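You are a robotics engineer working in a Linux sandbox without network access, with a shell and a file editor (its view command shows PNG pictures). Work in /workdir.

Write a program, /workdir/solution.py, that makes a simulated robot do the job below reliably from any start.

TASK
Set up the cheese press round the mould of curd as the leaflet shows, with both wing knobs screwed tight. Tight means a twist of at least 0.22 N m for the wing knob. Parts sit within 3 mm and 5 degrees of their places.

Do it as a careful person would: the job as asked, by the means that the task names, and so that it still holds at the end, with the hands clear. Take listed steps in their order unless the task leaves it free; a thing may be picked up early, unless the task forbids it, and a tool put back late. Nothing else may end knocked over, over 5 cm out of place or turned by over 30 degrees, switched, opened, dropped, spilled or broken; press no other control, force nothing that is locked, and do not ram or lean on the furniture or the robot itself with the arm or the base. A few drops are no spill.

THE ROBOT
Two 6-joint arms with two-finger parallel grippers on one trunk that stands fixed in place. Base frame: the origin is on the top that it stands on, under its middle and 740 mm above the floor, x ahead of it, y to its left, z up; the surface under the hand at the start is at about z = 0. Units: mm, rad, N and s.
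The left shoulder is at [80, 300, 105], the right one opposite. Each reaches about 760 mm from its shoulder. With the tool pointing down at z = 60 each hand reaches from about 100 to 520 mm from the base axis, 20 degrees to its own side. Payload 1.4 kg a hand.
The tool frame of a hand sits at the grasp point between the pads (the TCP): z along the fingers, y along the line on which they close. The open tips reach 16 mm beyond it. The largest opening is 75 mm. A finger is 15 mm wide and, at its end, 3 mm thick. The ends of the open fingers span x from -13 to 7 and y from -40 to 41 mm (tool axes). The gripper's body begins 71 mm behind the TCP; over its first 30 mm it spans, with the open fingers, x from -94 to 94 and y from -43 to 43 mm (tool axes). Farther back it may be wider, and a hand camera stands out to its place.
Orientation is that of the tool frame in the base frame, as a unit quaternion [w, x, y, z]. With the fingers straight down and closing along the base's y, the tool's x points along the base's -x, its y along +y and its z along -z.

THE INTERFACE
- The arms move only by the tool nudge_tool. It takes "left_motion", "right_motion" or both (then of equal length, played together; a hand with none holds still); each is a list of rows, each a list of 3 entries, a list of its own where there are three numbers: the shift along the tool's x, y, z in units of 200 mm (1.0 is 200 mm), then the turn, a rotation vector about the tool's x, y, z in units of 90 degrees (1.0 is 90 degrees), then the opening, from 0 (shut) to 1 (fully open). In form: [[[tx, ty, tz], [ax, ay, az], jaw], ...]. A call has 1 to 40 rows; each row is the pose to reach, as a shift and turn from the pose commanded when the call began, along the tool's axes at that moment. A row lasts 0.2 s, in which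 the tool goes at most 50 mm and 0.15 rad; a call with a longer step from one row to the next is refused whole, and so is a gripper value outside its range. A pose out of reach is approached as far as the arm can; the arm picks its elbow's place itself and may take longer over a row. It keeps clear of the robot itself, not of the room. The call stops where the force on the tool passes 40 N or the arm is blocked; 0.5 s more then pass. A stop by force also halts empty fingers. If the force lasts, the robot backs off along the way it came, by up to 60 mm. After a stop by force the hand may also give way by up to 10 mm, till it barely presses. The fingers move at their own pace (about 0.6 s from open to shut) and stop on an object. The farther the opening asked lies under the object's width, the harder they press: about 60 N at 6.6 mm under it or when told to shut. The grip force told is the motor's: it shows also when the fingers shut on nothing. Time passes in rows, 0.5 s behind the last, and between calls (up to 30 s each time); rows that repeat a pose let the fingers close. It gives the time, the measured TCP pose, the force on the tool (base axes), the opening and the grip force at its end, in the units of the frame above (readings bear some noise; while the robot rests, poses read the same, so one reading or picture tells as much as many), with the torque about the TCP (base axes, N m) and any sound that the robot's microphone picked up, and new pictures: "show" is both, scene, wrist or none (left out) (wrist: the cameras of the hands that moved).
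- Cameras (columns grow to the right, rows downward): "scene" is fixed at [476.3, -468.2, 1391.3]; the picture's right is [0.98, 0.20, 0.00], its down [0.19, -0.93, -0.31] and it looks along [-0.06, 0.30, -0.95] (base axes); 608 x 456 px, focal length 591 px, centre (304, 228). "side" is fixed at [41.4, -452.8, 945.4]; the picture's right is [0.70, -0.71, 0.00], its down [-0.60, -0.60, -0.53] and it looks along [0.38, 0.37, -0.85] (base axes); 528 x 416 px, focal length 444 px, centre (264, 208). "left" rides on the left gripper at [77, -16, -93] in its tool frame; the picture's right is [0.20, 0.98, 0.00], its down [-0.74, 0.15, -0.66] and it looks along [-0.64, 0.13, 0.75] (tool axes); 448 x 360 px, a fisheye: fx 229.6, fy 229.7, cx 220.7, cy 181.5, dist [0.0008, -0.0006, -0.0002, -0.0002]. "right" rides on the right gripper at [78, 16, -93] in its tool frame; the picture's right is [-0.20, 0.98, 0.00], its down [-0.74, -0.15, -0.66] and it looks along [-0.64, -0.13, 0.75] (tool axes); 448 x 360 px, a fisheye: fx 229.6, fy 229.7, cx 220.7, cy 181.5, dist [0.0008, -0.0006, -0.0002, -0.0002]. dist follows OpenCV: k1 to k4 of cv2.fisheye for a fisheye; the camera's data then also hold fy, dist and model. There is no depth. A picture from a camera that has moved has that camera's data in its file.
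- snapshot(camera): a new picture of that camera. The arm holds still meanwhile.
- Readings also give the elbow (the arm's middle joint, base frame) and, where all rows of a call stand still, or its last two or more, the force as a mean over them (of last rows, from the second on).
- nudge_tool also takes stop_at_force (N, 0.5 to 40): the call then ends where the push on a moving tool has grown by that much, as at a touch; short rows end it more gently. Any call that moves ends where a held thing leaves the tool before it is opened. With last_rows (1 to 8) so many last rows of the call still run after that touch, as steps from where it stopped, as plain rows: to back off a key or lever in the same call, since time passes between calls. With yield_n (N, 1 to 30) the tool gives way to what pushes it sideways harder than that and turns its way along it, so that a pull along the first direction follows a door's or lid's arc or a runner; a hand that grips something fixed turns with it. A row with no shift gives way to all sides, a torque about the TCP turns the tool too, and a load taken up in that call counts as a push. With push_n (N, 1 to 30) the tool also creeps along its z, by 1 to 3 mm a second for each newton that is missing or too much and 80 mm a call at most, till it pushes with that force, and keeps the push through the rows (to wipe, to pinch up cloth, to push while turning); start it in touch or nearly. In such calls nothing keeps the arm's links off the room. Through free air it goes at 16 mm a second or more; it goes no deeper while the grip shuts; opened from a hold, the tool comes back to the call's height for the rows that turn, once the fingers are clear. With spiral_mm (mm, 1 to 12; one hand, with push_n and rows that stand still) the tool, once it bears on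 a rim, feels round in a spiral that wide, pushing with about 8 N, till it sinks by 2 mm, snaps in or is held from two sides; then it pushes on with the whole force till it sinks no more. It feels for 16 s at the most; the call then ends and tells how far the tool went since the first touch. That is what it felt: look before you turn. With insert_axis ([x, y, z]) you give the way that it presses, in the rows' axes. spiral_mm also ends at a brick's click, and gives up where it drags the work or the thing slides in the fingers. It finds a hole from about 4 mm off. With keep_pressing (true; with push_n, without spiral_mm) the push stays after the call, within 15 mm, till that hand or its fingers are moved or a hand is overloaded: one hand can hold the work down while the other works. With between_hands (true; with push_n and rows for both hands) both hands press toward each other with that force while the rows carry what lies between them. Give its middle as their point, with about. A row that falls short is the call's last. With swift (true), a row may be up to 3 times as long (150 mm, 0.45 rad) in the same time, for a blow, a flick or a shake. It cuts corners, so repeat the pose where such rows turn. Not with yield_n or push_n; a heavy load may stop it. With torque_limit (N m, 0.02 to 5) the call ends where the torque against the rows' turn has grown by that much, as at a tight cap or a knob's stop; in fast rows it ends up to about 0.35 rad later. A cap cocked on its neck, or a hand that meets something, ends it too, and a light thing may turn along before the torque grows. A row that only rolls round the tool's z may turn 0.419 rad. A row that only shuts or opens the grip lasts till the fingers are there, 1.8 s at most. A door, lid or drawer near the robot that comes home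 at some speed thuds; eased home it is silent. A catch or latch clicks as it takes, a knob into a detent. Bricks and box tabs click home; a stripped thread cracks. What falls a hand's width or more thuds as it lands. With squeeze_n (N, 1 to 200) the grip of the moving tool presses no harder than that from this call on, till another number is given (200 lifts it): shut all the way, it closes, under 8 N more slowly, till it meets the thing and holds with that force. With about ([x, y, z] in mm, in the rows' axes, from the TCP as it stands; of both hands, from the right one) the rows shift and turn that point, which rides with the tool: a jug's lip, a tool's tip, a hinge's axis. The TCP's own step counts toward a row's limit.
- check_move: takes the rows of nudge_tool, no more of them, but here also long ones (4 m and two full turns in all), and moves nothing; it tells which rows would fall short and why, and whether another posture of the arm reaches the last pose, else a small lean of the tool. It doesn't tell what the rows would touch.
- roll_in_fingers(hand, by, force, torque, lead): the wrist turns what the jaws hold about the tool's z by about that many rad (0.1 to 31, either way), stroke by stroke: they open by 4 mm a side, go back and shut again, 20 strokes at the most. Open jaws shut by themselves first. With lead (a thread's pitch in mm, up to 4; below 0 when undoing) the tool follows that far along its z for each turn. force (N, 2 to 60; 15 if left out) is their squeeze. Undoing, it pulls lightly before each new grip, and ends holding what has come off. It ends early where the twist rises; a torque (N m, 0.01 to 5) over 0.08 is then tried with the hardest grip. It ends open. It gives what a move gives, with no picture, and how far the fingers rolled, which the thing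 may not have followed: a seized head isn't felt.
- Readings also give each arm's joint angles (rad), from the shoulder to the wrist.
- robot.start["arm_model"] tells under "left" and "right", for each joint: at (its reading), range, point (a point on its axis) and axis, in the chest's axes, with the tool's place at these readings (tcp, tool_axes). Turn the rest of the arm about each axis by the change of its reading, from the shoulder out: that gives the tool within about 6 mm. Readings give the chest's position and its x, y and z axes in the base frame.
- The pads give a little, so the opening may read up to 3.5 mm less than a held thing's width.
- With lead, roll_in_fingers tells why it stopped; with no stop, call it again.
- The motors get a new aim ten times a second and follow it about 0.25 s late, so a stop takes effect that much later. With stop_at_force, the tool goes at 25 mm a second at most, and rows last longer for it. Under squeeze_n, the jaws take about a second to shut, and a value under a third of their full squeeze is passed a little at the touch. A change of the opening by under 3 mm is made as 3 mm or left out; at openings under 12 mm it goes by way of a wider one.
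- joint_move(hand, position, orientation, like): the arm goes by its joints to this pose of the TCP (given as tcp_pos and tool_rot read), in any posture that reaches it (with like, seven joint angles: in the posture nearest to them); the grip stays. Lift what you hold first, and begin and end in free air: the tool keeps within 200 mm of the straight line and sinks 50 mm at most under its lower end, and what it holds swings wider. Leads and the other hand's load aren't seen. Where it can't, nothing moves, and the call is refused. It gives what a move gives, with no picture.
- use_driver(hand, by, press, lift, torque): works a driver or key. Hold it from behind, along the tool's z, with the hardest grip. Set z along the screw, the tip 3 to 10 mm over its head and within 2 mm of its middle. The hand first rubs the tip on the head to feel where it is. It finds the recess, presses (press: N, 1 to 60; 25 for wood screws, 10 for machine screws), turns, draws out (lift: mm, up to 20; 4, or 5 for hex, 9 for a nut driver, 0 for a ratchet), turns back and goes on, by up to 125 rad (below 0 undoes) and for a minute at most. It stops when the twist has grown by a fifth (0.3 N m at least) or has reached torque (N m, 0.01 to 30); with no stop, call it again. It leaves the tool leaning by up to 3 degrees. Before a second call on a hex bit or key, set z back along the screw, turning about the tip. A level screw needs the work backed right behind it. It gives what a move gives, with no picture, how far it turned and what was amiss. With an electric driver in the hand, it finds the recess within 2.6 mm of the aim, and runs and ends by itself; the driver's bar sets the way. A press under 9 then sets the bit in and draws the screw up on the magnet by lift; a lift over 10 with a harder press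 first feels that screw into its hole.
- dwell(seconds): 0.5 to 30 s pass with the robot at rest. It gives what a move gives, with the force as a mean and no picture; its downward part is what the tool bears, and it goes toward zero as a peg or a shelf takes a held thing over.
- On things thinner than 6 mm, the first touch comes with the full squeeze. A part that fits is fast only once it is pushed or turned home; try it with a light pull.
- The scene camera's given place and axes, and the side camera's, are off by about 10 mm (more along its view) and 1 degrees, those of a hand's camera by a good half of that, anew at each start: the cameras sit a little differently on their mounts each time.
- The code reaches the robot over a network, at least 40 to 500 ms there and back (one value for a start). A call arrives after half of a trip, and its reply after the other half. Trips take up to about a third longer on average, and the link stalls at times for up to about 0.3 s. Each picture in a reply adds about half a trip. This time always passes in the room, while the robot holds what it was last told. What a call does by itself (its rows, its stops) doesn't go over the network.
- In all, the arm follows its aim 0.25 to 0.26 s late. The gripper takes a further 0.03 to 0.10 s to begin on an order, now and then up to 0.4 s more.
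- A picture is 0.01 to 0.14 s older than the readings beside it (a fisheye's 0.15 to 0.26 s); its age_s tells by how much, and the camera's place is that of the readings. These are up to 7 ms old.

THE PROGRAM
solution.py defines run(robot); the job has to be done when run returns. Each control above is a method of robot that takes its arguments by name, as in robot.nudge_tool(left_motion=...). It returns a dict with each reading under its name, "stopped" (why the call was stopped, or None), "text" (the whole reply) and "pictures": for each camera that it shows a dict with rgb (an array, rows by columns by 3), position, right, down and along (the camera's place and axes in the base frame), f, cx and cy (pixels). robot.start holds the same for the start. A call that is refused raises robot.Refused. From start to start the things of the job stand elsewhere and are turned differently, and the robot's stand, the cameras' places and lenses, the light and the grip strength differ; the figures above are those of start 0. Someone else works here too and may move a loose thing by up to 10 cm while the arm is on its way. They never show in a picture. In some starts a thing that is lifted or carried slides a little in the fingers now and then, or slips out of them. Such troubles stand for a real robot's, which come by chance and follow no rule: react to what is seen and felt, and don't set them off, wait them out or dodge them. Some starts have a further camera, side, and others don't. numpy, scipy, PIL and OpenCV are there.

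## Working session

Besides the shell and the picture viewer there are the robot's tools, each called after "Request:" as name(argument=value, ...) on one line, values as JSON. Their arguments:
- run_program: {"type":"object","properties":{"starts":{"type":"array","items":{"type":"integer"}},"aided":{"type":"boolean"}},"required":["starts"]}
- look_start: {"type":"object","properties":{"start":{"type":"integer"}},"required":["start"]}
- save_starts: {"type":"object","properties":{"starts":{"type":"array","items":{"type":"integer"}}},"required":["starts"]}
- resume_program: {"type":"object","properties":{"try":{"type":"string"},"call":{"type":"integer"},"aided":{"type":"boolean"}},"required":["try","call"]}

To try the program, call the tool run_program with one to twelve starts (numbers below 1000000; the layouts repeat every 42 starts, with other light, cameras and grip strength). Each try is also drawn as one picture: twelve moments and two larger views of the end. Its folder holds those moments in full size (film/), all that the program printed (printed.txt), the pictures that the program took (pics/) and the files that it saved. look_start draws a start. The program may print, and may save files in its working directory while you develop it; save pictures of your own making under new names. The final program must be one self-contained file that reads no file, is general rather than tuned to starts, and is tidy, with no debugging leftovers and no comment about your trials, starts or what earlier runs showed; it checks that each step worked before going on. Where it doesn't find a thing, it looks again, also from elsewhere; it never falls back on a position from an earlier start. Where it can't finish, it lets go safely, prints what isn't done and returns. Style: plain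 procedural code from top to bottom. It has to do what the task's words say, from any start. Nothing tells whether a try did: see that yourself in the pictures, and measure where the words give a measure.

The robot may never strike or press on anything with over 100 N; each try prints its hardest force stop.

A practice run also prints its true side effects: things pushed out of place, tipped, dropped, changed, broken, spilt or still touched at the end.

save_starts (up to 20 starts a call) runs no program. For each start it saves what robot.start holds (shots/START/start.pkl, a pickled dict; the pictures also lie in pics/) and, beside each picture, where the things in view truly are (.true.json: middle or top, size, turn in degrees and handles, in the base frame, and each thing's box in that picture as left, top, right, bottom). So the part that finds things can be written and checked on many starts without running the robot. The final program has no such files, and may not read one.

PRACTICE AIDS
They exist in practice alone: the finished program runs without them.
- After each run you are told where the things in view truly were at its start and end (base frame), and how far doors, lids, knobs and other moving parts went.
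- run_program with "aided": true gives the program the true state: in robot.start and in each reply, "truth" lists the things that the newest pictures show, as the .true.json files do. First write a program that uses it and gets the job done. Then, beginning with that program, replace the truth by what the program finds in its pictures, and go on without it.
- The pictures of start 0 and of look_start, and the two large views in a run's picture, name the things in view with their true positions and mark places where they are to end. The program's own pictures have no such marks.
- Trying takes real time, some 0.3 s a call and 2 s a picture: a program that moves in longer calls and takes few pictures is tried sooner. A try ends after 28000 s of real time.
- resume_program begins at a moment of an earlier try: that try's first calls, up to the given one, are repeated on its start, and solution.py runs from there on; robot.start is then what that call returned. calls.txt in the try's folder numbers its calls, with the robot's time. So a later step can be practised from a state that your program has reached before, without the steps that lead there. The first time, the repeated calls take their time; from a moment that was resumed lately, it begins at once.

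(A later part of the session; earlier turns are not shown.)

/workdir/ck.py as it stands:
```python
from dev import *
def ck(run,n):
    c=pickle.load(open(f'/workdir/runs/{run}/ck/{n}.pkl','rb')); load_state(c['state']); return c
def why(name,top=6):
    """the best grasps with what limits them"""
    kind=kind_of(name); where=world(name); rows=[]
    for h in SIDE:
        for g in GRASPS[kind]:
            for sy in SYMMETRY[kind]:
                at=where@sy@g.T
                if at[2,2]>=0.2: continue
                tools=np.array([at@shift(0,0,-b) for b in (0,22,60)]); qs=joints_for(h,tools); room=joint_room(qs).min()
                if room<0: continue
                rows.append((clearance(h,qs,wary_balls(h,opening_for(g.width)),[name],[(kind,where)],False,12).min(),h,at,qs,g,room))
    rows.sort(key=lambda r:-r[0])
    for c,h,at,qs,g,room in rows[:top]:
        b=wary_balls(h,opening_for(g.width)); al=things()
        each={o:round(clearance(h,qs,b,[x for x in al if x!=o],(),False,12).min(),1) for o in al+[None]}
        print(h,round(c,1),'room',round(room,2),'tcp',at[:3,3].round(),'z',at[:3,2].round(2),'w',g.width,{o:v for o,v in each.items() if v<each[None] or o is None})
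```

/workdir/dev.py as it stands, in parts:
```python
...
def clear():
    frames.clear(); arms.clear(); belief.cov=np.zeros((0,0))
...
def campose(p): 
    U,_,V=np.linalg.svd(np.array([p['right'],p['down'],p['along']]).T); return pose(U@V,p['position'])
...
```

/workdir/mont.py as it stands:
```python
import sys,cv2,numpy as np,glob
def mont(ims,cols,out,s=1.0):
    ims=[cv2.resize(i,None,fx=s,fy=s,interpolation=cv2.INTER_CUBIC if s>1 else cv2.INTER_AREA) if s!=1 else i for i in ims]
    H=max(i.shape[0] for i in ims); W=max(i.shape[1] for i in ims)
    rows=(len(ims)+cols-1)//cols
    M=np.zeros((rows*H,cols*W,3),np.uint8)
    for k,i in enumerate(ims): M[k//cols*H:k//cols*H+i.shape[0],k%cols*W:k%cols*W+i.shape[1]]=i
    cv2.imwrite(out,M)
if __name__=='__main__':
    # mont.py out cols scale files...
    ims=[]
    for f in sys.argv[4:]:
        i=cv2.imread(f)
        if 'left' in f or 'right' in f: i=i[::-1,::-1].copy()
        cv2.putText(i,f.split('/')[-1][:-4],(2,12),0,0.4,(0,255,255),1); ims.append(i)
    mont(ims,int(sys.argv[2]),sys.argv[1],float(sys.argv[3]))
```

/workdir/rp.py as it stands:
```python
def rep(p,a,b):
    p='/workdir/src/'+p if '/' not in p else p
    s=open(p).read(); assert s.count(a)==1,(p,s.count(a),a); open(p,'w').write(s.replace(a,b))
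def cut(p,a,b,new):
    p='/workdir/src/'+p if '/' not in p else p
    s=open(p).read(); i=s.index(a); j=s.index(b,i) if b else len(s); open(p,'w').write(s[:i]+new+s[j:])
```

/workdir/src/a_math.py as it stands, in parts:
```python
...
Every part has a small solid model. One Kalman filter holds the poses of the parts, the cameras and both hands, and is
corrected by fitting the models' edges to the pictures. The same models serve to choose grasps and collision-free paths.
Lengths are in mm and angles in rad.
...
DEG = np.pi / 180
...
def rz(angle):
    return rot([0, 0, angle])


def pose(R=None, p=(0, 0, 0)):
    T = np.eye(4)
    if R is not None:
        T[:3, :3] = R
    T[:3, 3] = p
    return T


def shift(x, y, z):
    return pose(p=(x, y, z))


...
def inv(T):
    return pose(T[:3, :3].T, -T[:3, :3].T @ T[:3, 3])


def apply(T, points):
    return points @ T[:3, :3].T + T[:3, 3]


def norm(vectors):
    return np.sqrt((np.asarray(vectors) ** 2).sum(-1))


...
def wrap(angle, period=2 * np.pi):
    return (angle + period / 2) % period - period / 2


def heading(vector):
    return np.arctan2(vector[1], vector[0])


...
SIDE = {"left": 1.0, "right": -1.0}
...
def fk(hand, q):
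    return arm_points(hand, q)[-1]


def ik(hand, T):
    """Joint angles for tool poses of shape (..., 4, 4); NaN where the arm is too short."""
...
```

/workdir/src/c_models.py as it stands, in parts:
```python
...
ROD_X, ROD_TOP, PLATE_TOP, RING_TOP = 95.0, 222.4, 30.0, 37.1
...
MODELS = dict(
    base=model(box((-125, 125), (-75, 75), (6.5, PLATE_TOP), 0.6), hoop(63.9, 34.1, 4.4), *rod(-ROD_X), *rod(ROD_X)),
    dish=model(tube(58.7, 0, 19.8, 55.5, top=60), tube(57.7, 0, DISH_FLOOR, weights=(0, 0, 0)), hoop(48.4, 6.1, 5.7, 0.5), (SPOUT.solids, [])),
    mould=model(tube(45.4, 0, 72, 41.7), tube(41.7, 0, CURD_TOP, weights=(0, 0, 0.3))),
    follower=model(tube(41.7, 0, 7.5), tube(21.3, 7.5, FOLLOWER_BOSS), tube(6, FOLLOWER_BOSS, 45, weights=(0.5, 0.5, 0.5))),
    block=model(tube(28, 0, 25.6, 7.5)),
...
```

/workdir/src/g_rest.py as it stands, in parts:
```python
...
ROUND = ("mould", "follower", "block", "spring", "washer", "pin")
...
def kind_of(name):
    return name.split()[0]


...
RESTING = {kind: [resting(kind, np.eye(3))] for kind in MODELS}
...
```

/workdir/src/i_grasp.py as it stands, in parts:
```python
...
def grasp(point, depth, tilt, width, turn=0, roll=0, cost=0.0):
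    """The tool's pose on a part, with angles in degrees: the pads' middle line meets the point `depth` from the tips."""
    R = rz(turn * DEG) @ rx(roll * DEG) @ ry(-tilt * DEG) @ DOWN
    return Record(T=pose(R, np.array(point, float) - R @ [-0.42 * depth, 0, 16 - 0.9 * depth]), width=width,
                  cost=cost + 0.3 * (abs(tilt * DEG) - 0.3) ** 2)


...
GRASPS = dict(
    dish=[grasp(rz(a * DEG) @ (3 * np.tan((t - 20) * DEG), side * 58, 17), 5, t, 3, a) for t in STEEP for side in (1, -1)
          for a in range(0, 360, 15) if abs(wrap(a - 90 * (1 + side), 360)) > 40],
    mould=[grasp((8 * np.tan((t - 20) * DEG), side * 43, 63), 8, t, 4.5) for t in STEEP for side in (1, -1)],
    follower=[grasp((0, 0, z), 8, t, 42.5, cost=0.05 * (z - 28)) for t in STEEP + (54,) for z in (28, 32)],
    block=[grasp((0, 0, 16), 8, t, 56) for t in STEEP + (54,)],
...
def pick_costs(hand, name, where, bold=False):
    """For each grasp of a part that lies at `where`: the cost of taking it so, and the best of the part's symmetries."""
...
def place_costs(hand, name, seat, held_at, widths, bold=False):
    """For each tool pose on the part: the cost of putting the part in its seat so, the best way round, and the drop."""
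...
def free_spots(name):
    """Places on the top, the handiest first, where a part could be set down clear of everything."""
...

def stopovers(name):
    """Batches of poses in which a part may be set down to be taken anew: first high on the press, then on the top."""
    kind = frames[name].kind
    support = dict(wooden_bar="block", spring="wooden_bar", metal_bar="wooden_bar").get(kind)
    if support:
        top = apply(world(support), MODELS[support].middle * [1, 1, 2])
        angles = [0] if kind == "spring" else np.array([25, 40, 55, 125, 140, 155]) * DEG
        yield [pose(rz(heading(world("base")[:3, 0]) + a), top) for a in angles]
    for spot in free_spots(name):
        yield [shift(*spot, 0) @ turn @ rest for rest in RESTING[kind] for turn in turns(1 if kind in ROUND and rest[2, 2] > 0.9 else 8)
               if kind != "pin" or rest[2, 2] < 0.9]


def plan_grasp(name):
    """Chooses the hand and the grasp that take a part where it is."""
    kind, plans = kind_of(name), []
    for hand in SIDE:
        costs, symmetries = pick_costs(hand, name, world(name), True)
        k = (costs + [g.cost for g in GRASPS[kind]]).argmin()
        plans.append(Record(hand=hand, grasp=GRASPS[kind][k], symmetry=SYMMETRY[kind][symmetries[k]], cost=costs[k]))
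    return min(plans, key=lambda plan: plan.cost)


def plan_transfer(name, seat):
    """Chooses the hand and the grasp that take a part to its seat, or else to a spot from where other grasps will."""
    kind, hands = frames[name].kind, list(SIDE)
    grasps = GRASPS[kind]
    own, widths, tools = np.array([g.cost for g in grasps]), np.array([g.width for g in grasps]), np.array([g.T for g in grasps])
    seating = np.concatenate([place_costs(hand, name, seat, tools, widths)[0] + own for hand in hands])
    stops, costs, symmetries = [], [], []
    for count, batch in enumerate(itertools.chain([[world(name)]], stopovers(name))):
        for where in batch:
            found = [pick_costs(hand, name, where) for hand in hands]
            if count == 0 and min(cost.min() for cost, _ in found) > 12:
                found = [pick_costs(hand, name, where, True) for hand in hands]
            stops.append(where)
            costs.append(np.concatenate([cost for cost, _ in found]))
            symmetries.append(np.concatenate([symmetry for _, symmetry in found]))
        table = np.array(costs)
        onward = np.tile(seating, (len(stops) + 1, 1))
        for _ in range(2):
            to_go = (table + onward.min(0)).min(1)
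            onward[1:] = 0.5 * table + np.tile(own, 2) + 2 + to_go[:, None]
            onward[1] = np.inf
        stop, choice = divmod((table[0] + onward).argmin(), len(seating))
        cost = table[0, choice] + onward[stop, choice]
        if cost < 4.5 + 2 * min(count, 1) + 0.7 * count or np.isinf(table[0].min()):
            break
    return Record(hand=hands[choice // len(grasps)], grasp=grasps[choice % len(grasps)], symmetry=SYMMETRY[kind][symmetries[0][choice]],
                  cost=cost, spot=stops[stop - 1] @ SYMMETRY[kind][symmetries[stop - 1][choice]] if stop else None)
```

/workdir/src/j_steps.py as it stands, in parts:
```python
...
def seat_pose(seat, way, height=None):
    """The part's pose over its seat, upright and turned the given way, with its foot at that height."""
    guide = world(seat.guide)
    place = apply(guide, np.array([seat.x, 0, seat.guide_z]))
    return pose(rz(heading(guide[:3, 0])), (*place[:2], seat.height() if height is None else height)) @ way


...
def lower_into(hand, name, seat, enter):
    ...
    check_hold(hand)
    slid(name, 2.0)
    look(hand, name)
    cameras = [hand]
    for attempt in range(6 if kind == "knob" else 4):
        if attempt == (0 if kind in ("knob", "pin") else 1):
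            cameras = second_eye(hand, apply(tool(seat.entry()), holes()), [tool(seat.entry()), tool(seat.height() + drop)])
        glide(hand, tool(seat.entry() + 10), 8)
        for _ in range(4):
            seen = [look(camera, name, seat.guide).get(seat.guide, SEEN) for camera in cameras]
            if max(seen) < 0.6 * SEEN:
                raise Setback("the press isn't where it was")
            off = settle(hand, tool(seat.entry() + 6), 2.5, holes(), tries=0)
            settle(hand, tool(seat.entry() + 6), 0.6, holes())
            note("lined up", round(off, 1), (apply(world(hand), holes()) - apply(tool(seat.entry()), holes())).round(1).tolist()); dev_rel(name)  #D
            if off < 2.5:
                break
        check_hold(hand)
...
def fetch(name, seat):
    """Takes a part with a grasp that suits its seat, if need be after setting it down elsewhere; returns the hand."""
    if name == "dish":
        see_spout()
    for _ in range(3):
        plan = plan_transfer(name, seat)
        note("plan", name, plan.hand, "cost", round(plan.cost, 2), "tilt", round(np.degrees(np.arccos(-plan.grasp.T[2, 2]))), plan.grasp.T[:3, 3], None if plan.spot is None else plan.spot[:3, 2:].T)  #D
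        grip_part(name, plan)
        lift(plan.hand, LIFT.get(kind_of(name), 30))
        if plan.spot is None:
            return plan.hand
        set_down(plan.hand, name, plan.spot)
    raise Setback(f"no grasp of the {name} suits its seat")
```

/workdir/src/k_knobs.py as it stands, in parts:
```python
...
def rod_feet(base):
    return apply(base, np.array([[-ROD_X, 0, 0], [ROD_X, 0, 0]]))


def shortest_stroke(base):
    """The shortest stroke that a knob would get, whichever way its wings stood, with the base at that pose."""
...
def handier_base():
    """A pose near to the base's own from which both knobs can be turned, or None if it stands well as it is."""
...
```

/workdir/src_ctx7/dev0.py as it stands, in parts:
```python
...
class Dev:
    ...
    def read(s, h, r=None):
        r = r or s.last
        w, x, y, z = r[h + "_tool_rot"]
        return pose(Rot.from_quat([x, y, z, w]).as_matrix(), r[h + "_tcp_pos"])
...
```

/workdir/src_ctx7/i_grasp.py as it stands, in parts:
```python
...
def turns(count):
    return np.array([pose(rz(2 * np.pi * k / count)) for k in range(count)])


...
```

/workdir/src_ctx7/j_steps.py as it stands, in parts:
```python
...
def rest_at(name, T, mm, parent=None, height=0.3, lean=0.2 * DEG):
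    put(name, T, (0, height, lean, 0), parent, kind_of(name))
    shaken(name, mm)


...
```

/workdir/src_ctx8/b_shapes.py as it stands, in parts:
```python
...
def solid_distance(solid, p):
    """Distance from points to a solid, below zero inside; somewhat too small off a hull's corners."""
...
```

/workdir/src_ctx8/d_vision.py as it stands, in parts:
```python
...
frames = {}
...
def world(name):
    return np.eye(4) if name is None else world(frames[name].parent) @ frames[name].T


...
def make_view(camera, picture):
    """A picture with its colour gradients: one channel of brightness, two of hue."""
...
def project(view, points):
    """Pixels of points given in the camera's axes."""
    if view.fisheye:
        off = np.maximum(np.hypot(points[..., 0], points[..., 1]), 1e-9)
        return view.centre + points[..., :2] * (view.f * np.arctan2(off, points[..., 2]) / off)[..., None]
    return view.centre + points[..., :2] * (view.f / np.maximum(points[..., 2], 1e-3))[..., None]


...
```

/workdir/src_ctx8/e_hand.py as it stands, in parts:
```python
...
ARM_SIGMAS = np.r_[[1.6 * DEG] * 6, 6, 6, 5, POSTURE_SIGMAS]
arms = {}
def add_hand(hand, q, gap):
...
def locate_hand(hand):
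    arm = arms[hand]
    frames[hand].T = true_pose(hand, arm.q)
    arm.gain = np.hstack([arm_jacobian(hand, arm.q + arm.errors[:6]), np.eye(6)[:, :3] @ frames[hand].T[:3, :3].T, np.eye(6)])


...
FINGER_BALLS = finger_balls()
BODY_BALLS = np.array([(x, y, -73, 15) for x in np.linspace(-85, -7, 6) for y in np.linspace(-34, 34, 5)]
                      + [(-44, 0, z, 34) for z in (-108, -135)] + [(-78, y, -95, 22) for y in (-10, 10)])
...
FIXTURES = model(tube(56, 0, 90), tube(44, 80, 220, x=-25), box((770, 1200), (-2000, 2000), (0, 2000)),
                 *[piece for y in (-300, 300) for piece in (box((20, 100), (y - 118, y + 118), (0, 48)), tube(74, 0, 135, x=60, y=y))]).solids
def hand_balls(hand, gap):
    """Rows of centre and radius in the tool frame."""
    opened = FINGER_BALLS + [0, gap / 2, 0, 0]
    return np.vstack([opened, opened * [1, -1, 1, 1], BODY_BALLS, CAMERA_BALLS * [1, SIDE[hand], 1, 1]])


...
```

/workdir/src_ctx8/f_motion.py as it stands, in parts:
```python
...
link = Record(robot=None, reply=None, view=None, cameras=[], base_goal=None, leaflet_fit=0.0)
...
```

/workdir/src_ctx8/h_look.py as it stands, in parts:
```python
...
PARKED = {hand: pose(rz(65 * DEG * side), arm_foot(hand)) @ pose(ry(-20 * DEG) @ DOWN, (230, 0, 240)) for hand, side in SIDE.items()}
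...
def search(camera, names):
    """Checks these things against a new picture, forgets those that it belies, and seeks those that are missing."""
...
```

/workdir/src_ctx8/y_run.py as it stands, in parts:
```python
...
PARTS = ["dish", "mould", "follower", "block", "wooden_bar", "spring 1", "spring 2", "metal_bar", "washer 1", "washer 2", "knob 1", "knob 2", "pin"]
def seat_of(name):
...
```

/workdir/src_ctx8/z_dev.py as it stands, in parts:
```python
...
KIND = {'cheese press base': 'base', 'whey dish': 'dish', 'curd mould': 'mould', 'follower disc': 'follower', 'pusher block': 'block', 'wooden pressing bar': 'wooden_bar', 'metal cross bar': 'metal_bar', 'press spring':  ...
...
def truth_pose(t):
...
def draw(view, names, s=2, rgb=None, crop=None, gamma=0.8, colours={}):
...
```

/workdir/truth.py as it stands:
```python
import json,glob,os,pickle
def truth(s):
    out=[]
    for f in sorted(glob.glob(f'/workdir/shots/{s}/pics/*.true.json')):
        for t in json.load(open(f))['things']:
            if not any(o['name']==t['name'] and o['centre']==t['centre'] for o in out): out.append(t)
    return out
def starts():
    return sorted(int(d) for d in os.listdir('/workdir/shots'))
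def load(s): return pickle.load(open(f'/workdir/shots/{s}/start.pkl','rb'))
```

```bash
cd /workdir && cat > /tmp/e2.py <<'EOF'
from rp import *
cut('i_grasp.py','def stopovers(name):','def plan_grasp(name):','''def stopovers(name):
    """Batches of poses in which a part may be set down to be taken anew, high on the press or on the top."""
    kind = frames[name].kind
    support = dict(wooden_bar="block", spring="wooden_bar", metal_bar="wooden_bar").get(kind)

    def on_press(places):
        top = pose(rz(heading(world("base")[:3, 0])), apply(world(support), MODELS[support].middle * [1, 1, 2]))
        return [top @ pose(rz(angle * DEG), (x, 0, 0)) for angle, x in places if (ROD_X - abs(x)) * np.sin(angle * DEG) > 36]

    if support:
        yield on_press([(90, 0)] if kind == "spring" else [(angle, 0) for angle in (25, 40, 55, 125, 140, 155)])
    for count, spot in enumerate(free_spots(name)):
        if count == 3 and kind.endswith("bar"):
            yield on_press(itertools.product(range(32, 150, 13), (0, -35, 35) if kind == "metal_bar" else (0,)))
        yield [shift(*spot, 0) @ turn @ rest for rest in RESTING[kind] for turn in turns(1 if kind in ROUND and rest[2, 2] > 0.9 else 8)
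               if kind != "pin" or rest[2, 2] < 0.9]


''')
rep('i_grasp.py','for _ in range(2):\n            to_go','for _ in range(4):\n            to_go')
rep('j_steps.py','''    for _ in range(3):
        plan = plan_transfer''','''    for _ in range(5):
        plan = plan_transfer''')
EOF
./py /tmp/e2.py; cat > /tmp/t1.py <<'EOF'
from ck import *
ck('044_start16',390)
n='metal_bar'
print(world('base')[:3,3],heading(world('base')[:3,0])/DEG,world(n).round(2))
for k in range(5):
    t=time.process_time(); p=plan_transfer(n,seat_of(n)); print(p.hand,p.cost,p.grasp.width,p.grasp.T[:3,2:].T,None if p.spot is None else (p.spot[:3,3],heading(p.spot[:3,0])/DEG),time.process_time()-t)
    if p.spot is None: break
    rest_at(n,p.spot,1)
g=GRASPS[n]
for h in SIDE:
  for bold in (0,1):
    c=place_costs(h,n,seat_of(n),np.array([x.T for x in g]),np.array([x.width for x in g]),bold)[0]
    print(h,bold,[(g[k].T[:3,3].round().tolist(),round(np.degrees(np.arccos(-g[k].T[2,2]))),round(c[k],1)) for k in np.argsort(c)[:6]],np.isfinite(c).sum())
ck('044_start5',282)
print(world('wooden_bar').round(2),frames['wooden_bar'].kind)
EOF
./py /tmp/t1.py;  W=200 ./lg 044_start16 '===== fit metal_bar' | head -12
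```

```text
[517.16 160.52  -1.5 ] 27.72950673988632 [[  0.23  -0.96  -0.14 322.9 ]
 [  0.97   0.22   0.05 190.92]
 [ -0.01  -0.15   0.99  12.46]
 [  0.     0.     0.     1.  ]]
left 8.8498520366197 29 [[ 0.56  0.   -0.83]
 [28.22  0.   10.91]] (array([487.54, 144.95, 158.42]), np.float64(-55.2704932601137)) 3.1917252890000003
right 2.325136348957831 9.5 [[-0.26 -0.97 -0.  ]
 [45.75 13.35  4.75]] None 0.19414051
left 0 [([-59.0, 0.0, 8.0], 70, np.float64(0.7)), ([-70.0, 0.0, 5.0], 70, np.float64(0.7)), ([-71.0, 0.0, 8.0], 70, np.float64(0.7)), ([-58.0, 0.0, 5.0], 70, np.float64(0.7)), ([-59.0, 0.0, 9.0], 64, np.float64(0.7)), ([-70.0, 0.0, 6.0], 64, np.float64(0.7))] 124
left 1 [([-59.0, 0.0, 8.0], 70, np.float64(0.7)), ([-70.0, 0.0, 5.0], 70, np.float64(0.7)), ([-71.0, 0.0, 8.0], 70, np.float64(0.7)), ([-58.0, 0.0, 5.0], 70, np.float64(0.7)), ([-59.0, 0.0, 9.0], 64, np.float64(0.7)), ([-70.0, 0.0, 6.0], 64, np.float64(0.7))] 149
right 0 [([-70.0, 0.0, 4.0], 76, np.float64(0.5)), ([-71.0, 0.0, 7.0], 76, np.float64(0.5)), ([-59.0, 0.0, 7.0], 76, np.float64(0.6)), ([-58.0, 0.0, 4.0], 76, np.float64(0.6)), ([-70.0, 0.0, 5.0], 70, np.float64(0.6)), ([-71.0, 0.0, 8.0], 70, np.float64(0.6))] 48
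right 1 [([-70.0, 0.0, 4.0], 76, np.float64(0.5)), ([-71.0, 0.0, 7.0], 76, np.float64(0.5)), ([-59.0, 0.0, 7.0], 76, np.float64(0.6)), ([-58.0, 0.0, 4.0], 76, np.float64(0.6)), ([-70.0, 0.0, 5.0], 70, np.float64(0.6)), ([-71.0, 0.0, 8.0], 70, np.float64(0.6))] 55
[[1. 0. 0. 0.]
 [0. 1. 0. 0.]
 [0. 0. 1. 0.]
 [0. 0. 0. 1.]] None
[390 ===== fit metal_bar checkpoint 390 cpu 62
[390 plan metal_bar left cost inf tilt 30 [-58.1 0. 14.59] None
[390 SETBACK there is no way to take the metal_bar
[391 look 118 scene 9 {'base': 0.64}
[392 look 119 side 9 {'base': 0.6}
[393 look 120 scene 9 {'metal_bar': 0.93}
[393 search scene unsure ['metal_bar'] missing []
[394 look 122 side 9 {'metal_bar': 0.82}
[394 search side unsure ['metal_bar'] missing []
[395 look 124 left 3 {}
[395 search left unsure ['metal_bar'] missing []
[396 look 126 right 6 {}
```

```bash
cd /workdir && cat > plantest.py <<'EOF'
from dev import *
import truth
# offline: plan every step of a layout, assuming that each one works
def setup(s):
    clear(); st=truth.load(s); link.reply=st
    for h in SIDE: add_hand(h,ik(h,PARKED[h]),75)
    for t in truth.truth(s):
        k=KIND[t['name']]; n=k if k not in("spring","washer","knob") else f"{k} {1+sum(x.startswith(k) for x in frames)}"
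        T=truth_pose(t)
        if n not in frames: rest_at(n,T,1)
    if 'rest' not in frames and 'metal_bar' in frames and 'wooden_bar' in frames:
        m,w=world('metal_bar'),world('wooden_bar'); rest_at('rest',shift(0,0,-14)@m@shift(0,33*np.sign((inv(m)@w)[1,3]),0),1)
if __name__=='__main__':
  rng=np.random.default_rng(int(os.environ.get('SEED',0))); P=float(os.environ.get('P',0))
  for s in map(int,sys.argv[1:]):
    setup(s); out=[]; t0=time.process_time()
    for h in SIDE:
        arms[h].errors[:9]=P*rng.normal(size=9)*ARM_SIGMAS[:9]*0.8; locate_hand(h)
    goal=handier_base()
    if goal is not None:
        out.append(f"drag{norm(goal[:3,3]-world('base')[:3,3]):.0f}/{wrap(heading(goal[:3,0])-heading(world('base')[:3,0]))/DEG:.0f}")
        rest_at('base',shift(*P*rng.normal(size=2)*4,0)@goal@pose(rz(P*rng.normal()*3*DEG)),1)
    if norm(rod_feet(world("base"))).argmax() == 0: rest_at("base", world("base") @ pose(rz(np.pi)), 2)
    out.append(f"st{shortest_stroke(world('base'))/DEG:.0f}")
    for name in PARTS:
        seat=seat_of(name)
        if name not in frames: rest_at(name,seat_pose(seat,np.eye(4)),1); out.append(name+' ?'); continue
        p=plan_transfer(name,seat); txt=''; c0=p.cost
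        for _ in range(5):
          if p.spot is not None:
            txt+=f'{p.hand[0]}{">^"[int(p.spot[2,3]>50)]}'; rest_at(name,p.spot,1); p=plan_transfer(name,seat)
        c,w,d=place_costs(p.hand,name,seat,p.grasp.T[None],[p.grasp.width])
        if txt or c0>6 or d[0]>12: out.append(f"{name[:2]+name[-1]} {txt}{p.hand[0]}{'S' if abs(p.grasp.T[2,1])>.9 else round(np.degrees(np.arccos(-p.grasp.T[2,2])))}/{c0:.0f}"+(f"d{d[0]:.0f}" if d[0] else ''))
        rest_at(name,seat_pose(seat,turns(24)[0] if name.startswith(('washer','spring')) else seat.ways[w[0]], 215 if name.startswith('knob') else None),1)
    print(s,' '.join(out),f'{time.process_time()-t0:.0f}s',flush=True)
EOF
(P=1 ./py plantest.py $(seq 0 17) 60 19 > /tmp/pa.txt 2>&1 &  P=1 ./py plantest.py $(seq 21 30) $(seq 32 41) > /tmp/pb.txt 2>&1; wait); cat /tmp/pa.txt /tmp/pb.txt
```

```text
0 drag39/-22 st31 dih l>l35/6 wor l46/3d25 sp1 l^r90/5 4s
1 st72 wor r^rS/8 mer l^rS/6 3s
2 drag39/11 st20 wor r46/4d40 sp1 l^l72/5 kn2 l0/inf 4s
3 st24 wor r46/5d40 sp1 l^l80/5 kn1 r>l90/7 3s
4 drag39/-22 st24 3s
5 st79 wor l30/inf kn1 r>r80/7 kn2 l0/inf 4s
6 drag24/22 st36 blk r>l35/4 wor l^rS/6d4 kn1 r>l90/7 4s
7 st68 wor r^rS/6 mer l^rS/7 kn2 r>r80/13 4s
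8 drag24/22 st28 wor l52/5d25 kn2 r>r72/6 3s
9 st85 wor l^rS/6 mer l^rS/7 kn1 l0/inf kn2 r>r72/6 5s
10 st61 wor l^rS/6 mer l^rS/8 3s
11 st87 wor l^rS/6 mer l^rS/7 kn1 r>r90/7 3s
12 drag24/-22 st38 wor r^rS/7 kn2 l0/inf 5s
13 drag24/22 st32 blk r>l42/4 wor l^rS/6 sp1 l^l66/4 mer l^lS/8 kn1 r>l90/7 5s
14 st72 wor l^rS/6 mer l^rS/8 3s
15 st73 wor r^rS/6 sp2 l>r72/7 mer l^rS/7 3s
16 drag39/22 st36 blk r>l35/4 wor r>l46/9d25 sp2 l>r66/14 mer l^rS/7 10s
17 drag24/-22 st44 blk r>l35/4 wor l^rS/7 sp1 l105/5d40 kn1 r>r90/7 4s
60 st63 wor l^rS/7 mer l^rS/8 kn1 l>l66/7 kn2 l>r90/7 3s
19 st57 wor l^rS/6 mer l^rS/7 kn2 l>l66/7 5s
21 st57 wor l^rS/6 mer l^rS/7 kn1 r>l60/7 5s
22 st80 wor r^l70/11d4 mer r^lS/7 kn1 r>l80/8 5s
23 st71 wor l^rS/6 mer l^rS/8 3s
24 st73 blk r>l42/4 wor l^rS/7 mer l^rS/7 kn2 r>r72/6 3s
25 st75 wor r^rS/8 mer l^rS/7 4s
26 st77 dih l>l28/6 wor r>r46/9d25 4s
27 drag39/22 st40 blk r>l42/4 3s
28 drag0/22 st36 blk r>l42/4 wor r>l46/8d25 kn1 r>l66/6 kn2 r>r90/7 4s
29 st60 wor l^rS/6 mer l^rS/8 kn1 r>l60/9 kn2 r>l80/7 6s
30 drag24/-22 st37 dih l>l35/6 wor l46/3d40 sp1 l^r72/5 kn1 r>l90/7 4s
32 st68 wor l30/inf mer l^rS/7 2s
33 drag39/22 st33 wor r^lS/6 sp1 l>r50/7 mer r^lS/8 6s
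34 drag39/0 st12 dih l>l35/6 blk r>l42/6 wor l^rS/7 sp1 l^r90/6 wa1 l0/inf 4s
35 drag39/-22 st46 wor r>l46/20d40 kn1 r>l90/6 5s
36 st40 wor l^rS/6 mer l^lS/8d6 kn1 r>l72/7 4s
37 drag0/22 st40 dih l>l42/6 blk l15/inf wor l^lS/6 sp1 l^l80/5 sp2 l^l72/5 mer r^lS/9 4s
38 drag39/22 st18 wor l^rS/6 sp1 l^l72/4 mer l^lS/9 kn1 r>r90/7 5s
39 st71 wor l^rS/6 mer l^rS/7 kn2 r90/7 3s
40 st24 wor l^lS/7d4 sp1 r^r66/5 kn1 r>l90/6 3s
41 st71 dih l>l28/6 blk r>l35/4 wor r^rS/6 mer l^rS/7 3s
```

```bash
cd /workdir && cat > /tmp/e3.py <<'EOF'
s=open('/workdir/plantest.py').read()
s=s.replace("from dev import *","from ck import *")
s=s.replace("        for _ in range(5):\n","""        if not np.isfinite(c0) and os.environ.get('WHY'):
            g=GRASPS[kind_of(name)]
            print('##',s,name,world(name)[:3,3].round(),world(name)[:3,2].round(2),'seat',seat_pose(seat,np.eye(4))[:3,3].round(),{h:(round(pick_costs(h,name,world(name),True)[0].min(),1),round(place_costs(h,name,seat,np.array([x.T for x in g]),np.array([x.width for x in g]))[0].min(),1)) for h in SIDE}); why(name,3)
        for _ in range(5):
""")
open('/workdir/plantest.py','w').write(s)
EOF
./py /tmp/e3.py; (WHY=1 P=1 ./py plantest.py $(seq 0 12) > /tmp/pa.txt 2>&1 &  WHY=1 P=1 ./py plantest.py $(seq 21 30) $(seq 32 37) > /tmp/pb.txt 2>&1; wait); cat /tmp/pa.txt /tmp/pb.txt | grep -v '^[0-9]' | sed 's/np.float64//g'
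```

```text
## 2 knob 2 [ 150. -224.    9.] [ 0.57 -0.82  0.  ] seat [413. -26. 220.] {'left': ((inf), (0.4)), 'right': ((inf), (0.4))}
right -2.2 room 0.17 tcp [ 163. -243.   20.] z [-0.34  0.48 -0.81] w 48 {None: (-2.2)}
right -3.5 room 0.15 tcp [ 164. -244.   20.] z [-0.37  0.53 -0.77] w 48 {None: (-3.5)}
right -3.8 room 0.18 tcp [ 162. -240.   18.] z [-0.34  0.48 -0.81] w 48 {None: (-3.8)}
## 5 wooden_bar [143.   2.   8.] [-0.48  0.    0.87] seat [394.  92. 141.] {'left': ((2.5), (1.1)), 'right': ((inf), (0.7))}
left 1.4 room 0.31 tcp [131. -43.  31.] z [ 0.48 -0.   -0.87] w 32 {None: (1.4)}
left 0.3 room 0.33 tcp [133. -43.  27.] z [ 0.48 -0.   -0.87] w 32 {None: (0.3)}
left -1.0 room 0.31 tcp [133. -55.  27.] z [ 0.48 -0.   -0.87] w 32 {None: (-1.0)}
## 5 knob 2 [  28. -150.    9.] [1.   0.09 0.  ] seat [399.  -3. 220.] {'left': ((inf), (0.4)), 'right': ((inf), (0.4))}
left -10.9 room 0.15 tcp [  43. -149.   21.] z [ 0. -0. -1.] w 48 {None: (-10.9)}
right -10.9 room 0.15 tcp [  43. -149.   21.] z [ 0. -0. -1.] w 48 {None: (-10.9)}
left -11.0 room 0.16 tcp [  50. -148.   20.] z [-0.26 -0.02 -0.97] w 48 {None: (-11.0)}
## 9 knob 1 [ 130. -224.    9.] [-0.78  0.63  0.  ] seat [429. 156. 220.] {'left': ((6.8), (0.4)), 'right': ((inf), (0.4))}
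left -0.1 room 0.42 tcp [ 132. -204.   15.] z [-0.44 -0.55 -0.71] w 23 {None: (-0.1)}
left -8.7 room 0.39 tcp [ 122. -216.   15.] z [-0.44 -0.55 -0.71] w 23 {None: (-8.7)}
left -11.2 room 0.24 tcp [ 131. -205.   17.] z [-0.31 -0.39 -0.87] w 23 {None: (-11.2)}
## 12 knob 2 [509.  52.   9.] [-0.98  0.17  0.  ] seat [377. 229. 220.] {'left': ((inf), (0.4)), 'right': ((4.7), (0.5))}
right 1.2 room 0.02 tcp [498.  55.  17.] z [ 0.09  0.49 -0.87] w 23 {None: (1.2)}
right 1.2 room 0.08 tcp [495.  39.  17.] z [ 0.09  0.49 -0.87] w 23 {None: (1.2)}
right 0.6 room 0.31 tcp [495.  37.  15.] z [ 0.12  0.7  -0.71] w 23 {None: (0.6)}
## 32 wooden_bar [157. 193.   8.] [-0.47  0.06  0.88] seat [426. 153. 141.] {'left': ((inf), (1.2)), 'right': ((inf), (0.7))}
right -3.7 room 0.48 tcp [141. 152.  29.] z [ 0.47  0.42 -0.78] w 32 {None: (-3.7)}
right -4.7 room 0.31 tcp [138. 130.  30.] z [ 0.48  0.2  -0.85] w 32 {None: (-4.7)}
right -5.0 room 0.28 tcp [141. 142.  26.] z [ 0.48  0.2  -0.85] w 32 {None: (-5.0)}
## 34 washer 1 [420. 381.  20.] [0. 0. 1.] seat [649.  78. 206.] {'left': ((0.7), (1.3)), 'right': ((inf), (2.0))}
left 8.1 room 0.21 tcp [420. 383.  34.] z [ 0.  0. -1.] w 26.5 {'washer 1': (9.7), 'board': (8.1), None: (12.0)}
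left 8.1 room 0.19 tcp [419. 383.  34.] z [ 0.  0. -1.] w 26.5 {'washer 1': (9.7), 'board': (8.1), None: (12.0)}
left 8.1 room 0.17 tcp [419. 383.  34.] z [ 0.  0. -1.] w 26.5 {'washer 1': (9.7), 'board': (8.1), None: (12.0)}
## 37 block [ 225. -480.    0.] [0. 0. 1.] seat [529. -27. 115.] {'left': ((inf), (0.6)), 'right': ((0.6), (1.0))}
right 8.8 room 0.4 tcp [ 222. -480.   25.] z [ 0.  0. -1.] w 56 {None: (8.8)}
right 8.8 room 0.4 tcp [ 222. -481.   25.] z [ 0.  0. -1.] w 56 {None: (8.8)}
right 8.8 room 0.25 tcp [ 228. -479.   25.] z [ 0.  0. -1.] w 56 {None: (8.8)}
```

```bash
cd /workdir && cat > /tmp/t2.py <<'EOF'
from plantest import *
ims=[]
for s,p in ((2,(150,-224,9)),(5,(28,-150,9)),(9,(130,-224,9)),(12,(509,52,9)),(32,(157,193,9)),(5,(143,2,9))):
    st=truth.load(s); pic=st['pictures']['scene']; v=make_view('x',pic); c=project(v,apply(inv(campose(pic)),np.array(p,float)))
    im=draw(v,[],4,pic['rgb'],(c,55)); cv2.putText(im,str(s),(5,25),0,0.9,(0,0,255),2); ims.append(im)
cv2.imwrite('v/a.png',np.vstack([np.hstack(ims[:3]),np.hstack(ims[3:])]))
EOF
./py /tmp/t2.py
```

```text
(no output)
```

View /workdir/v/a.png

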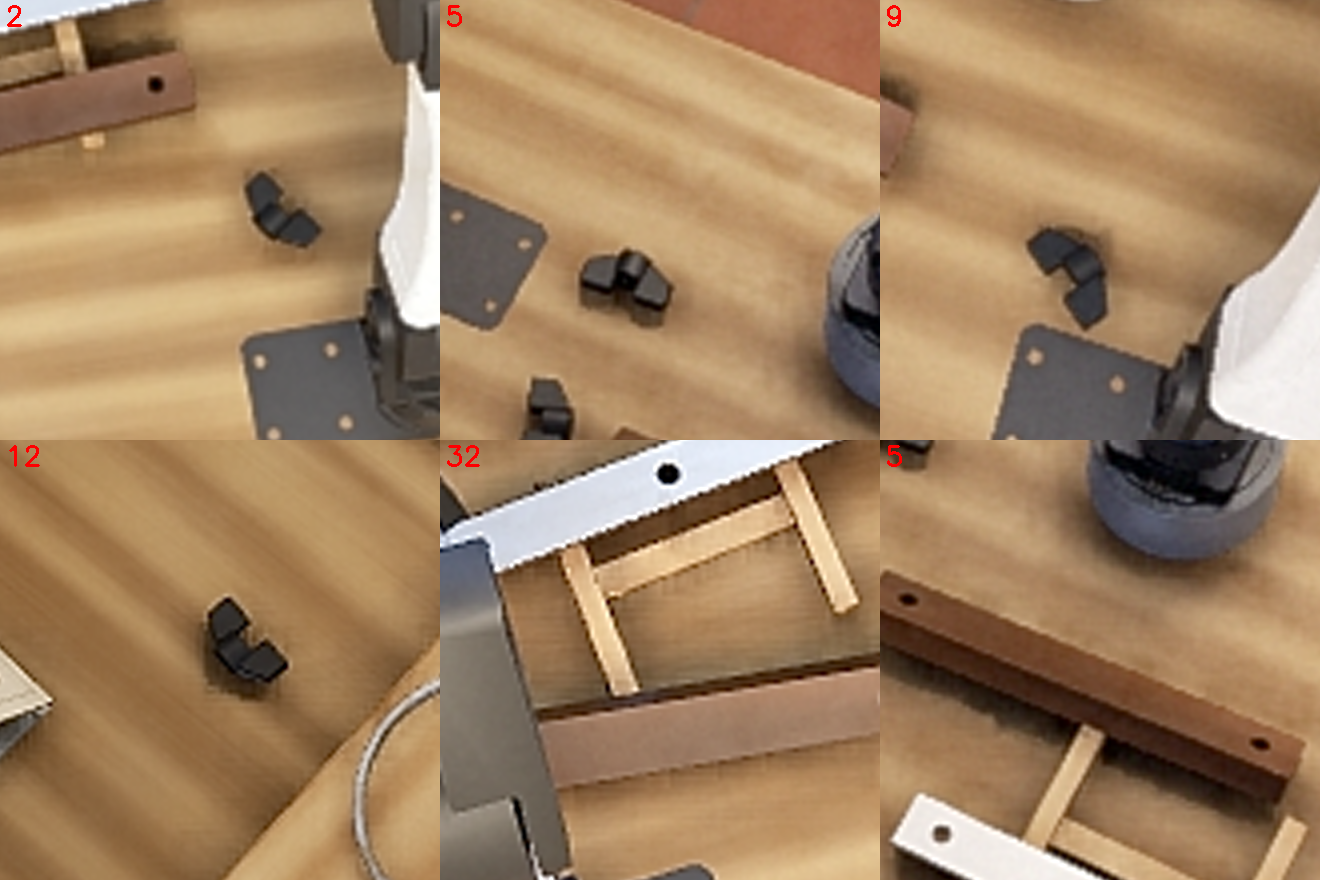

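```bash
cd /workdir && grep -l check_move *.py src*/*.py runs/*/solution.py 2>/dev/null; grep -h "FIXTURES = " -A1 src_ctx*/e_hand.py src_ctx*/f_motion.py | cut -c1-260; grep -l SHORT runs/*/log.txt | head -30; grep -h SHORT runs/04*/log.txt runs/03*/log.txt | cut -c1-420 | head -8
```

```text
src_ctx7/e1.py
src_ctx7/e3.py
src_ctx7/e9.py
runs/005_start0/solution.py
runs/007_start4/solution.py
runs/031_start1/solution.py
runs/032_start1/solution.py
runs/040_start19/solution.py
FIXTURES = model(tube(56, 0, 90), tube(44, 80, 220, x=-25), box((770, 1200), (-2000, 2000), (0, 2000)),
                 *[piece for y in (-300, 300) for piece in (box((20, 100), (y - 118, y + 118), (0, 48)), tube(74, 0, 135, x=60, y=y))]).solids
--
FIXTURES = model(tube(56, 0, 90), tube(44, 80, 220, x=-25), box((770, 1200), (-2000, 2000), (0, 2000)),
                 *[piece for y in (-300, 300) for piece in (box((20, 100), (y - 118, y + 118), (0, 48)), tube(74, 0, 135, x=60, y=y))]).solids
runs/039_start19/log.txt
[524 910s] SHORT clock: 909.7
[531 924s] SHORT clock: 924.2
[538 939s] SHORT clock: 939.3
[546 955s] SHORT clock: 954.6
```

```bash
cd /workdir && cat src_ctx7/e9.py | head -50; cut -c1-260 runs/040_start19/printed.txt | head -70; grep -A22 SHORT runs/039_start19/log.txt | grep -i short | cut -c1-500 | head -5
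```

```text
import pickle
def run(robot):
    link.robot = robot; link.reply = robot.start
    for hand in SIDE: add_hand(hand, read_joints(robot.start, hand), 75)
    rnd = np.random.default_rng(0); out = []
    for hand in SIDE:
        n = 60000; s = SIDE[hand]
        st = np.column_stack([s * rnd.uniform(-2.0, 1.4, n), rnd.uniform(110, 380, n), rnd.uniform(15, 250, n) * rnd.uniform(.4, 1, n), rnd.uniform(-1.9, 1.9, n), rnd.normal(size=n) * 0.25, rnd.uniform(-0.5, 1.0, n)])
        T = stance_poses(hand, st); qs = ik(hand, T); good = joint_room(qs) > 0.03; qs, T = qs[good][:8000], T[good][:8000]
        c = clearance(hand, qs, hand_balls(hand, 75), other_arm=False, limit=60)
        B = hand_balls(hand, 75); low = ((B[:, :3] @ np.swapaxes(T[:, :3, :3], 1, 2) + T[:, None, :3, 3])[..., 2] - B[:, 3]).min(1)
        pick = np.flatnonzero((c > -15) & (c < 45) & (low > 3) & (c < low - 1))[:600]
        back = inv(fk(hand, arms[hand].q))
        for k in pick:
            steps = [back @ fk(hand, arms[hand].q + (qs[k] - arms[hand].q) * t) for t in (0.4, 0.7, 1)]
            r = robot.check_move(**{hand + "_motion": [[(a[:3, 3] / 200).tolist(), (rotvec(a[:3, :3]) / (np.pi / 2)).tolist(), 1.0] for a in steps]})
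            out.append((hand, qs[k], c[k], r["text"]))
    pickle.dump(out, open("self.pkl", "wb"))
left hand would fall short: row 35, 36, 37, 38 (row 35: the arm would meet the robot's body; short by 6.0 mm and 0.0 rad; no clear posture reaches the last pose from here; it does with the tool turned by [-0.035, 0.506, 0.122] rad about the base axes)
left hand would fall short: row 1, 2, 3, 4, 5, 6, 7, 8, 9, 10, 11, 12, 13, 14, 15, 16, 17, 18, 19, 20, 21, 22, 23, 24, 25, 26, 27, 28, 29, 30, 31, 32, 33, 34, 35, 36, 37, 38 (row 1: joint 4 at its end (1 is at the shoulder); short by 44.0 mm and 0.209 rad; no 
left hand would fall short: row 2, 3, 4, 5, 6, 7, 8, 9, 10, 11, 12, 13, 14, 15, 16, 17, 18, 19, 20, 21, 22, 23, 24, 25, 26, 27, 28, 29, 30, 31, 32, 33, 34, 35, 36, 37, 38 (row 2: the arm would meet the robot's body; short by 161.0 mm and 0.192 rad; no clear po
[524 910s] SHORT clock: 909.7
left hand out of reach, approached as far as the arm can: row 2 (row 2: the arm would meet the robot's body; short by 4.0 mm and 0.0 rad)
[524 910s] SETBACK the left arm fell short
[531 924s] SHORT clock: 924.2
left hand out of reach, approached as far as the arm can: row 3 (row 3: the arm would meet the robot's body; short by 4.0 mm and 0.0 rad)
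```

```bash
cd /workdir && cat > /tmp/t3.py <<'EOF'
from plantest import *
import re
clear()
for h in SIDE: add_hand(h,ik(h,PARKED[h]),75)
out=pickle.load(open('runs/040_start19/self.pkl','rb')) if os.path.exists('runs/040_start19/self.pkl') else None
if out is None:
    f=glob.glob('runs/*/self.pkl'); print(f); out=pickle.load(open(f[0],'rb'))
print(len(out)); 
import collections
rows=[]
for h,q,c,t in out:
    T=fk(h,q); B=hand_balls(h,75); P=apply(T,B[:,:3])
    d=np.array([solid_distance(s,P)-B[:,3] for s in FIXTURES])
    i,j=np.unravel_index(d.argmin(),d.shape)
    blocked='short' in t and ('no clear' in t or 'row 3' in t or ', 3' in t); 
    m=re.search(r'short by ([\d.]+) mm',t)
    rows.append((h,i,'finger' if j<2*len(FINGER_BALLS) else 'body' if j<2*len(FINGER_BALLS)+len(BODY_BALLS) else 'cam',d.min(),blocked,'body' in t,P[j],B[j],t))
for i in range(len(FIXTURES)):
  for part in ('finger','body','cam'):
    r=[x for x in rows if x[1]==i and x[2]==part]
    if r: print(i,part,len(r),[(lo,sum(x[4] for x in r if lo<=x[3]<lo+8),sum(1 for x in r if lo<=x[3]<lo+8)) for lo in range(-32,40,8)])
print(rows[0][-1])
for x in sorted([x for x in rows if x[1] in (3,5) and x[3]<0],key=lambda x:x[3])[:45]: print(x[0],x[1],x[2],round(x[3]),x[4],x[5],x[6].round(),x[7].round())
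EOF
./py /tmp/t3.py
```

```text
['runs/032_start1/self.pkl']
1200
0 finger 135 [(-32, 0, 0), (-24, 12, 15), (-16, 7, 20), (-8, 6, 22), (0, 4, 25), (8, 2, 22), (16, 0, 12), (24, 0, 12), (32, 1, 6)]
0 body 4 [(-32, 0, 0), (-24, 0, 0), (-16, 1, 1), (-8, 0, 1), (0, 0, 0), (8, 0, 0), (16, 0, 0), (24, 0, 0), (32, 0, 2)]
0 cam 23 [(-32, 0, 0), (-24, 0, 0), (-16, 2, 7), (-8, 0, 1), (0, 0, 5), (8, 0, 3), (16, 0, 2), (24, 0, 4), (32, 0, 1)]
1 finger 121 [(-32, 0, 0), (-24, 7, 9), (-16, 8, 20), (-8, 5, 21), (0, 3, 17), (8, 5, 19), (16, 3, 15), (24, 0, 6), (32, 1, 13)]
1 body 57 [(-32, 0, 0), (-24, 3, 5), (-16, 5, 12), (-8, 1, 10), (0, 1, 11), (8, 0, 2), (16, 0, 8), (24, 0, 3), (32, 0, 4)]
1 cam 73 [(-32, 0, 0), (-24, 1, 5), (-16, 1, 14), (-8, 1, 10), (0, 0, 7), (8, 1, 12), (16, 0, 12), (24, 0, 7), (32, 0, 5)]
3 finger 65 [(-32, 3, 3), (-24, 6, 6), (-16, 6, 6), (-8, 6, 9), (0, 2, 6), (8, 3, 12), (16, 3, 10), (24, 0, 3), (32, 1, 4)]
3 cam 7 [(-32, 0, 0), (-24, 0, 0), (-16, 0, 0), (-8, 0, 3), (0, 0, 1), (8, 0, 0), (16, 0, 0), (24, 0, 0), (32, 0, 1)]
4 finger 136 [(-32, 2, 2), (-24, 14, 14), (-16, 10, 16), (-8, 5, 21), (0, 1, 27), (8, 1, 23), (16, 0, 18), (24, 0, 4), (32, 0, 2)]
4 body 3 [(-32, 0, 0), (-24, 0, 0), (-16, 0, 0), (-8, 1, 2), (0, 0, 0), (8, 0, 1), (16, 0, 0), (24, 0, 0), (32, 0, 0)]
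4 cam 176 [(-32, 14, 15), (-24, 13, 20), (-16, 5, 19), (-8, 6, 22), (0, 1, 20), (8, 3, 28), (16, 2, 8), (24, 0, 10), (32, 0, 4)]
5 finger 73 [(-32, 4, 4), (-24, 8, 8), (-16, 7, 7), (-8, 9, 13), (0, 5, 10), (8, 0, 5), (16, 1, 14), (24, 0, 6), (32, 0, 0)]
5 cam 4 [(-32, 0, 0), (-24, 0, 0), (-16, 1, 2), (-8, 0, 0), (0, 0, 0), (8, 0, 0), (16, 0, 2), (24, 0, 0), (32, 0, 0)]
6 finger 163 [(-32, 6, 6), (-24, 17, 17), (-16, 22, 24), (-8, 6, 26), (0, 5, 24), (8, 1, 24), (16, 0, 10), (24, 1, 9), (32, 1, 7)]
6 body 5 [(-32, 1, 1), (-24, 0, 0), (-16, 1, 1), (-8, 0, 3), (0, 0, 0), (8, 0, 0), (16, 0, 0), (24, 0, 0), (32, 0, 0)]
6 cam 155 [(-32, 10, 10), (-24, 10, 15), (-16, 7, 15), (-8, 8, 23), (0, 4, 21), (8, 3, 19), (16, 2, 9), (24, 0, 5), (32, 0, 9)]
left hand would fall short: row 3 (row 3: the arm would meet the robot's body; short by 105.0 mm and 0.367 rad; no clear posture reaches the last pose from here; it does with the tool turned by [0.14, 0.419, -0.279] rad about the base axes)
right 3 cam -33 True True [  38. -367.   37.] [  84.   18. -104.   22.]
right 3 cam -32 True True [  40. -391.   38.] [  84.   18. -104.   22.]
left 5 finger -27 True True [ 52. 392.  24.] [-11.  41.  -4.   3.]
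right 3 finger -27 True True [  55. -213.   24.] [  2. -41.  -4.   3.]
left 5 finger -26 True True [ 66. 383.  25.] [-13.  40.   2.   2.]
right 3 finger -26 True True [  74. -210.   23.] [-16.  40.   2.   2.]
left 5 finger -25 True True [ 50. 221.  24.] [-8. 39. 11.  2.]
left 5 finger -25 True True [ 68. 395.  25.] [ 0. 40.  7.  2.]
right 3 finger -24 True True [  74. -227.   22.] [  3. -40.   2.   2.]
right 3 finger -24 True True [  80. -207.   25.] [-26.  42. -11.   4.]
left 5 finger -23 True True [ 80. 206.  27.] [  2. -41.  -4.   3.]
left 5 finger -23 True True [ 41. 206.  24.] [  3. -40.   2.   2.]
right 3 finger -23 True True [  78. -206.   27.] [ 1. 39. 15.  1.]
left 5 finger -23 True True [ 49. 203.  23.] [  3. -40.   7.   2.]
right 3 finger -21 True True [  58. -202.   24.] [ 4. 39. 15.  1.]
left 5 finger -20 True True [ 50. 218.  29.] [-5. 39. 15.  1.]
right 3 finger -18 True True [  84. -401.   30.] [-2. 39. 15.  1.]
right 3 finger -17 True True [  84. -403.   33.] [-16. -40.   2.   2.]
right 3 finger -17 True True [  36. -217.   29.] [ 4. 39. 15.  1.]
left 5 finger -17 True True [ 82. 219.  32.] [-2. 39. 15.  1.]
left 5 finger -17 True True [ 81. 199.  32.] [ 1. 39. 15.  1.]
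left 5 finger -17 True True [ 80. 405.  38.] [-33.  46. -28.   6.]
left 5 finger -16 True True [ 44. 196.  34.] [ 2. 41. -4.  3.]
left 5 cam -16 True True [ 70. 384.  54.] [  84.  -18. -104.   22.]
right 3 finger -15 True True [  77. -196.   33.] [  4. -39.  15.   1.]
left 5 finger -15 True True [ 43. 196.  34.] [ 0. 39. 11.  2.]
left 5 finger -15 True True [ 52. 194.  37.] [  1. -42. -11.   4.]
left 5 finger -14 True True [ 87. 225.  35.] [-5. 39. 15.  1.]
right 3 finger -13 True True [  90. -408.   36.] [ -4. -41.  -4.   3.]
right 3 finger -12 True True [  87. -389.   38.] [ -5. -39.  15.   1.]
left 5 finger -10 True True [ 29. 237.  34.] [  4. -39.  15.   1.]
right 3 finger -10 True True [  87. -191.   40.] [  4. -39.  15.   1.]
left 5 finger -9 True True [ 39. 190.  40.] [ 3. 39. 11.  2.]
left 5 finger -9 True True [ 94. 398.  42.] [  1. -42. -11.   4.]
left 5 finger -9 True True [ 51. 202.  40.] [ -5. -39.  15.   1.]
right 3 finger -9 True True [  30. -188.   38.] [  2. -41.  -4.   3.]
right 3 finger -9 True True [  40. -193.   40.] [-5. 39. 15.  1.]
left 5 cam -8 False False [ 24. 168.  55.] [  84.  -18. -104.   22.]
left 5 finger -8 True True [ 93. 412.  41.] [-10.  40.   2.   2.]
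right 3 finger -7 True True [  27. -187.   44.] [-10.  42. -11.   4.]
right 3 finger -7 False False [  96. -415.   44.] [  1. -42. -11.   4.]
left 5 finger -7 True True [ 59. 200.  42.] [ 4. 39. 15.  1.]
left 5 finger -6 True True [ 25. 185.  39.] [ -2. -42. -11.   4.]
left 5 finger -6 False False [ 97. 186.  45.] [-14. -42. -11.   4.]
left 5 finger -6 True True [ 62. 184.  48.] [-40.  46. -28.   6.]
```

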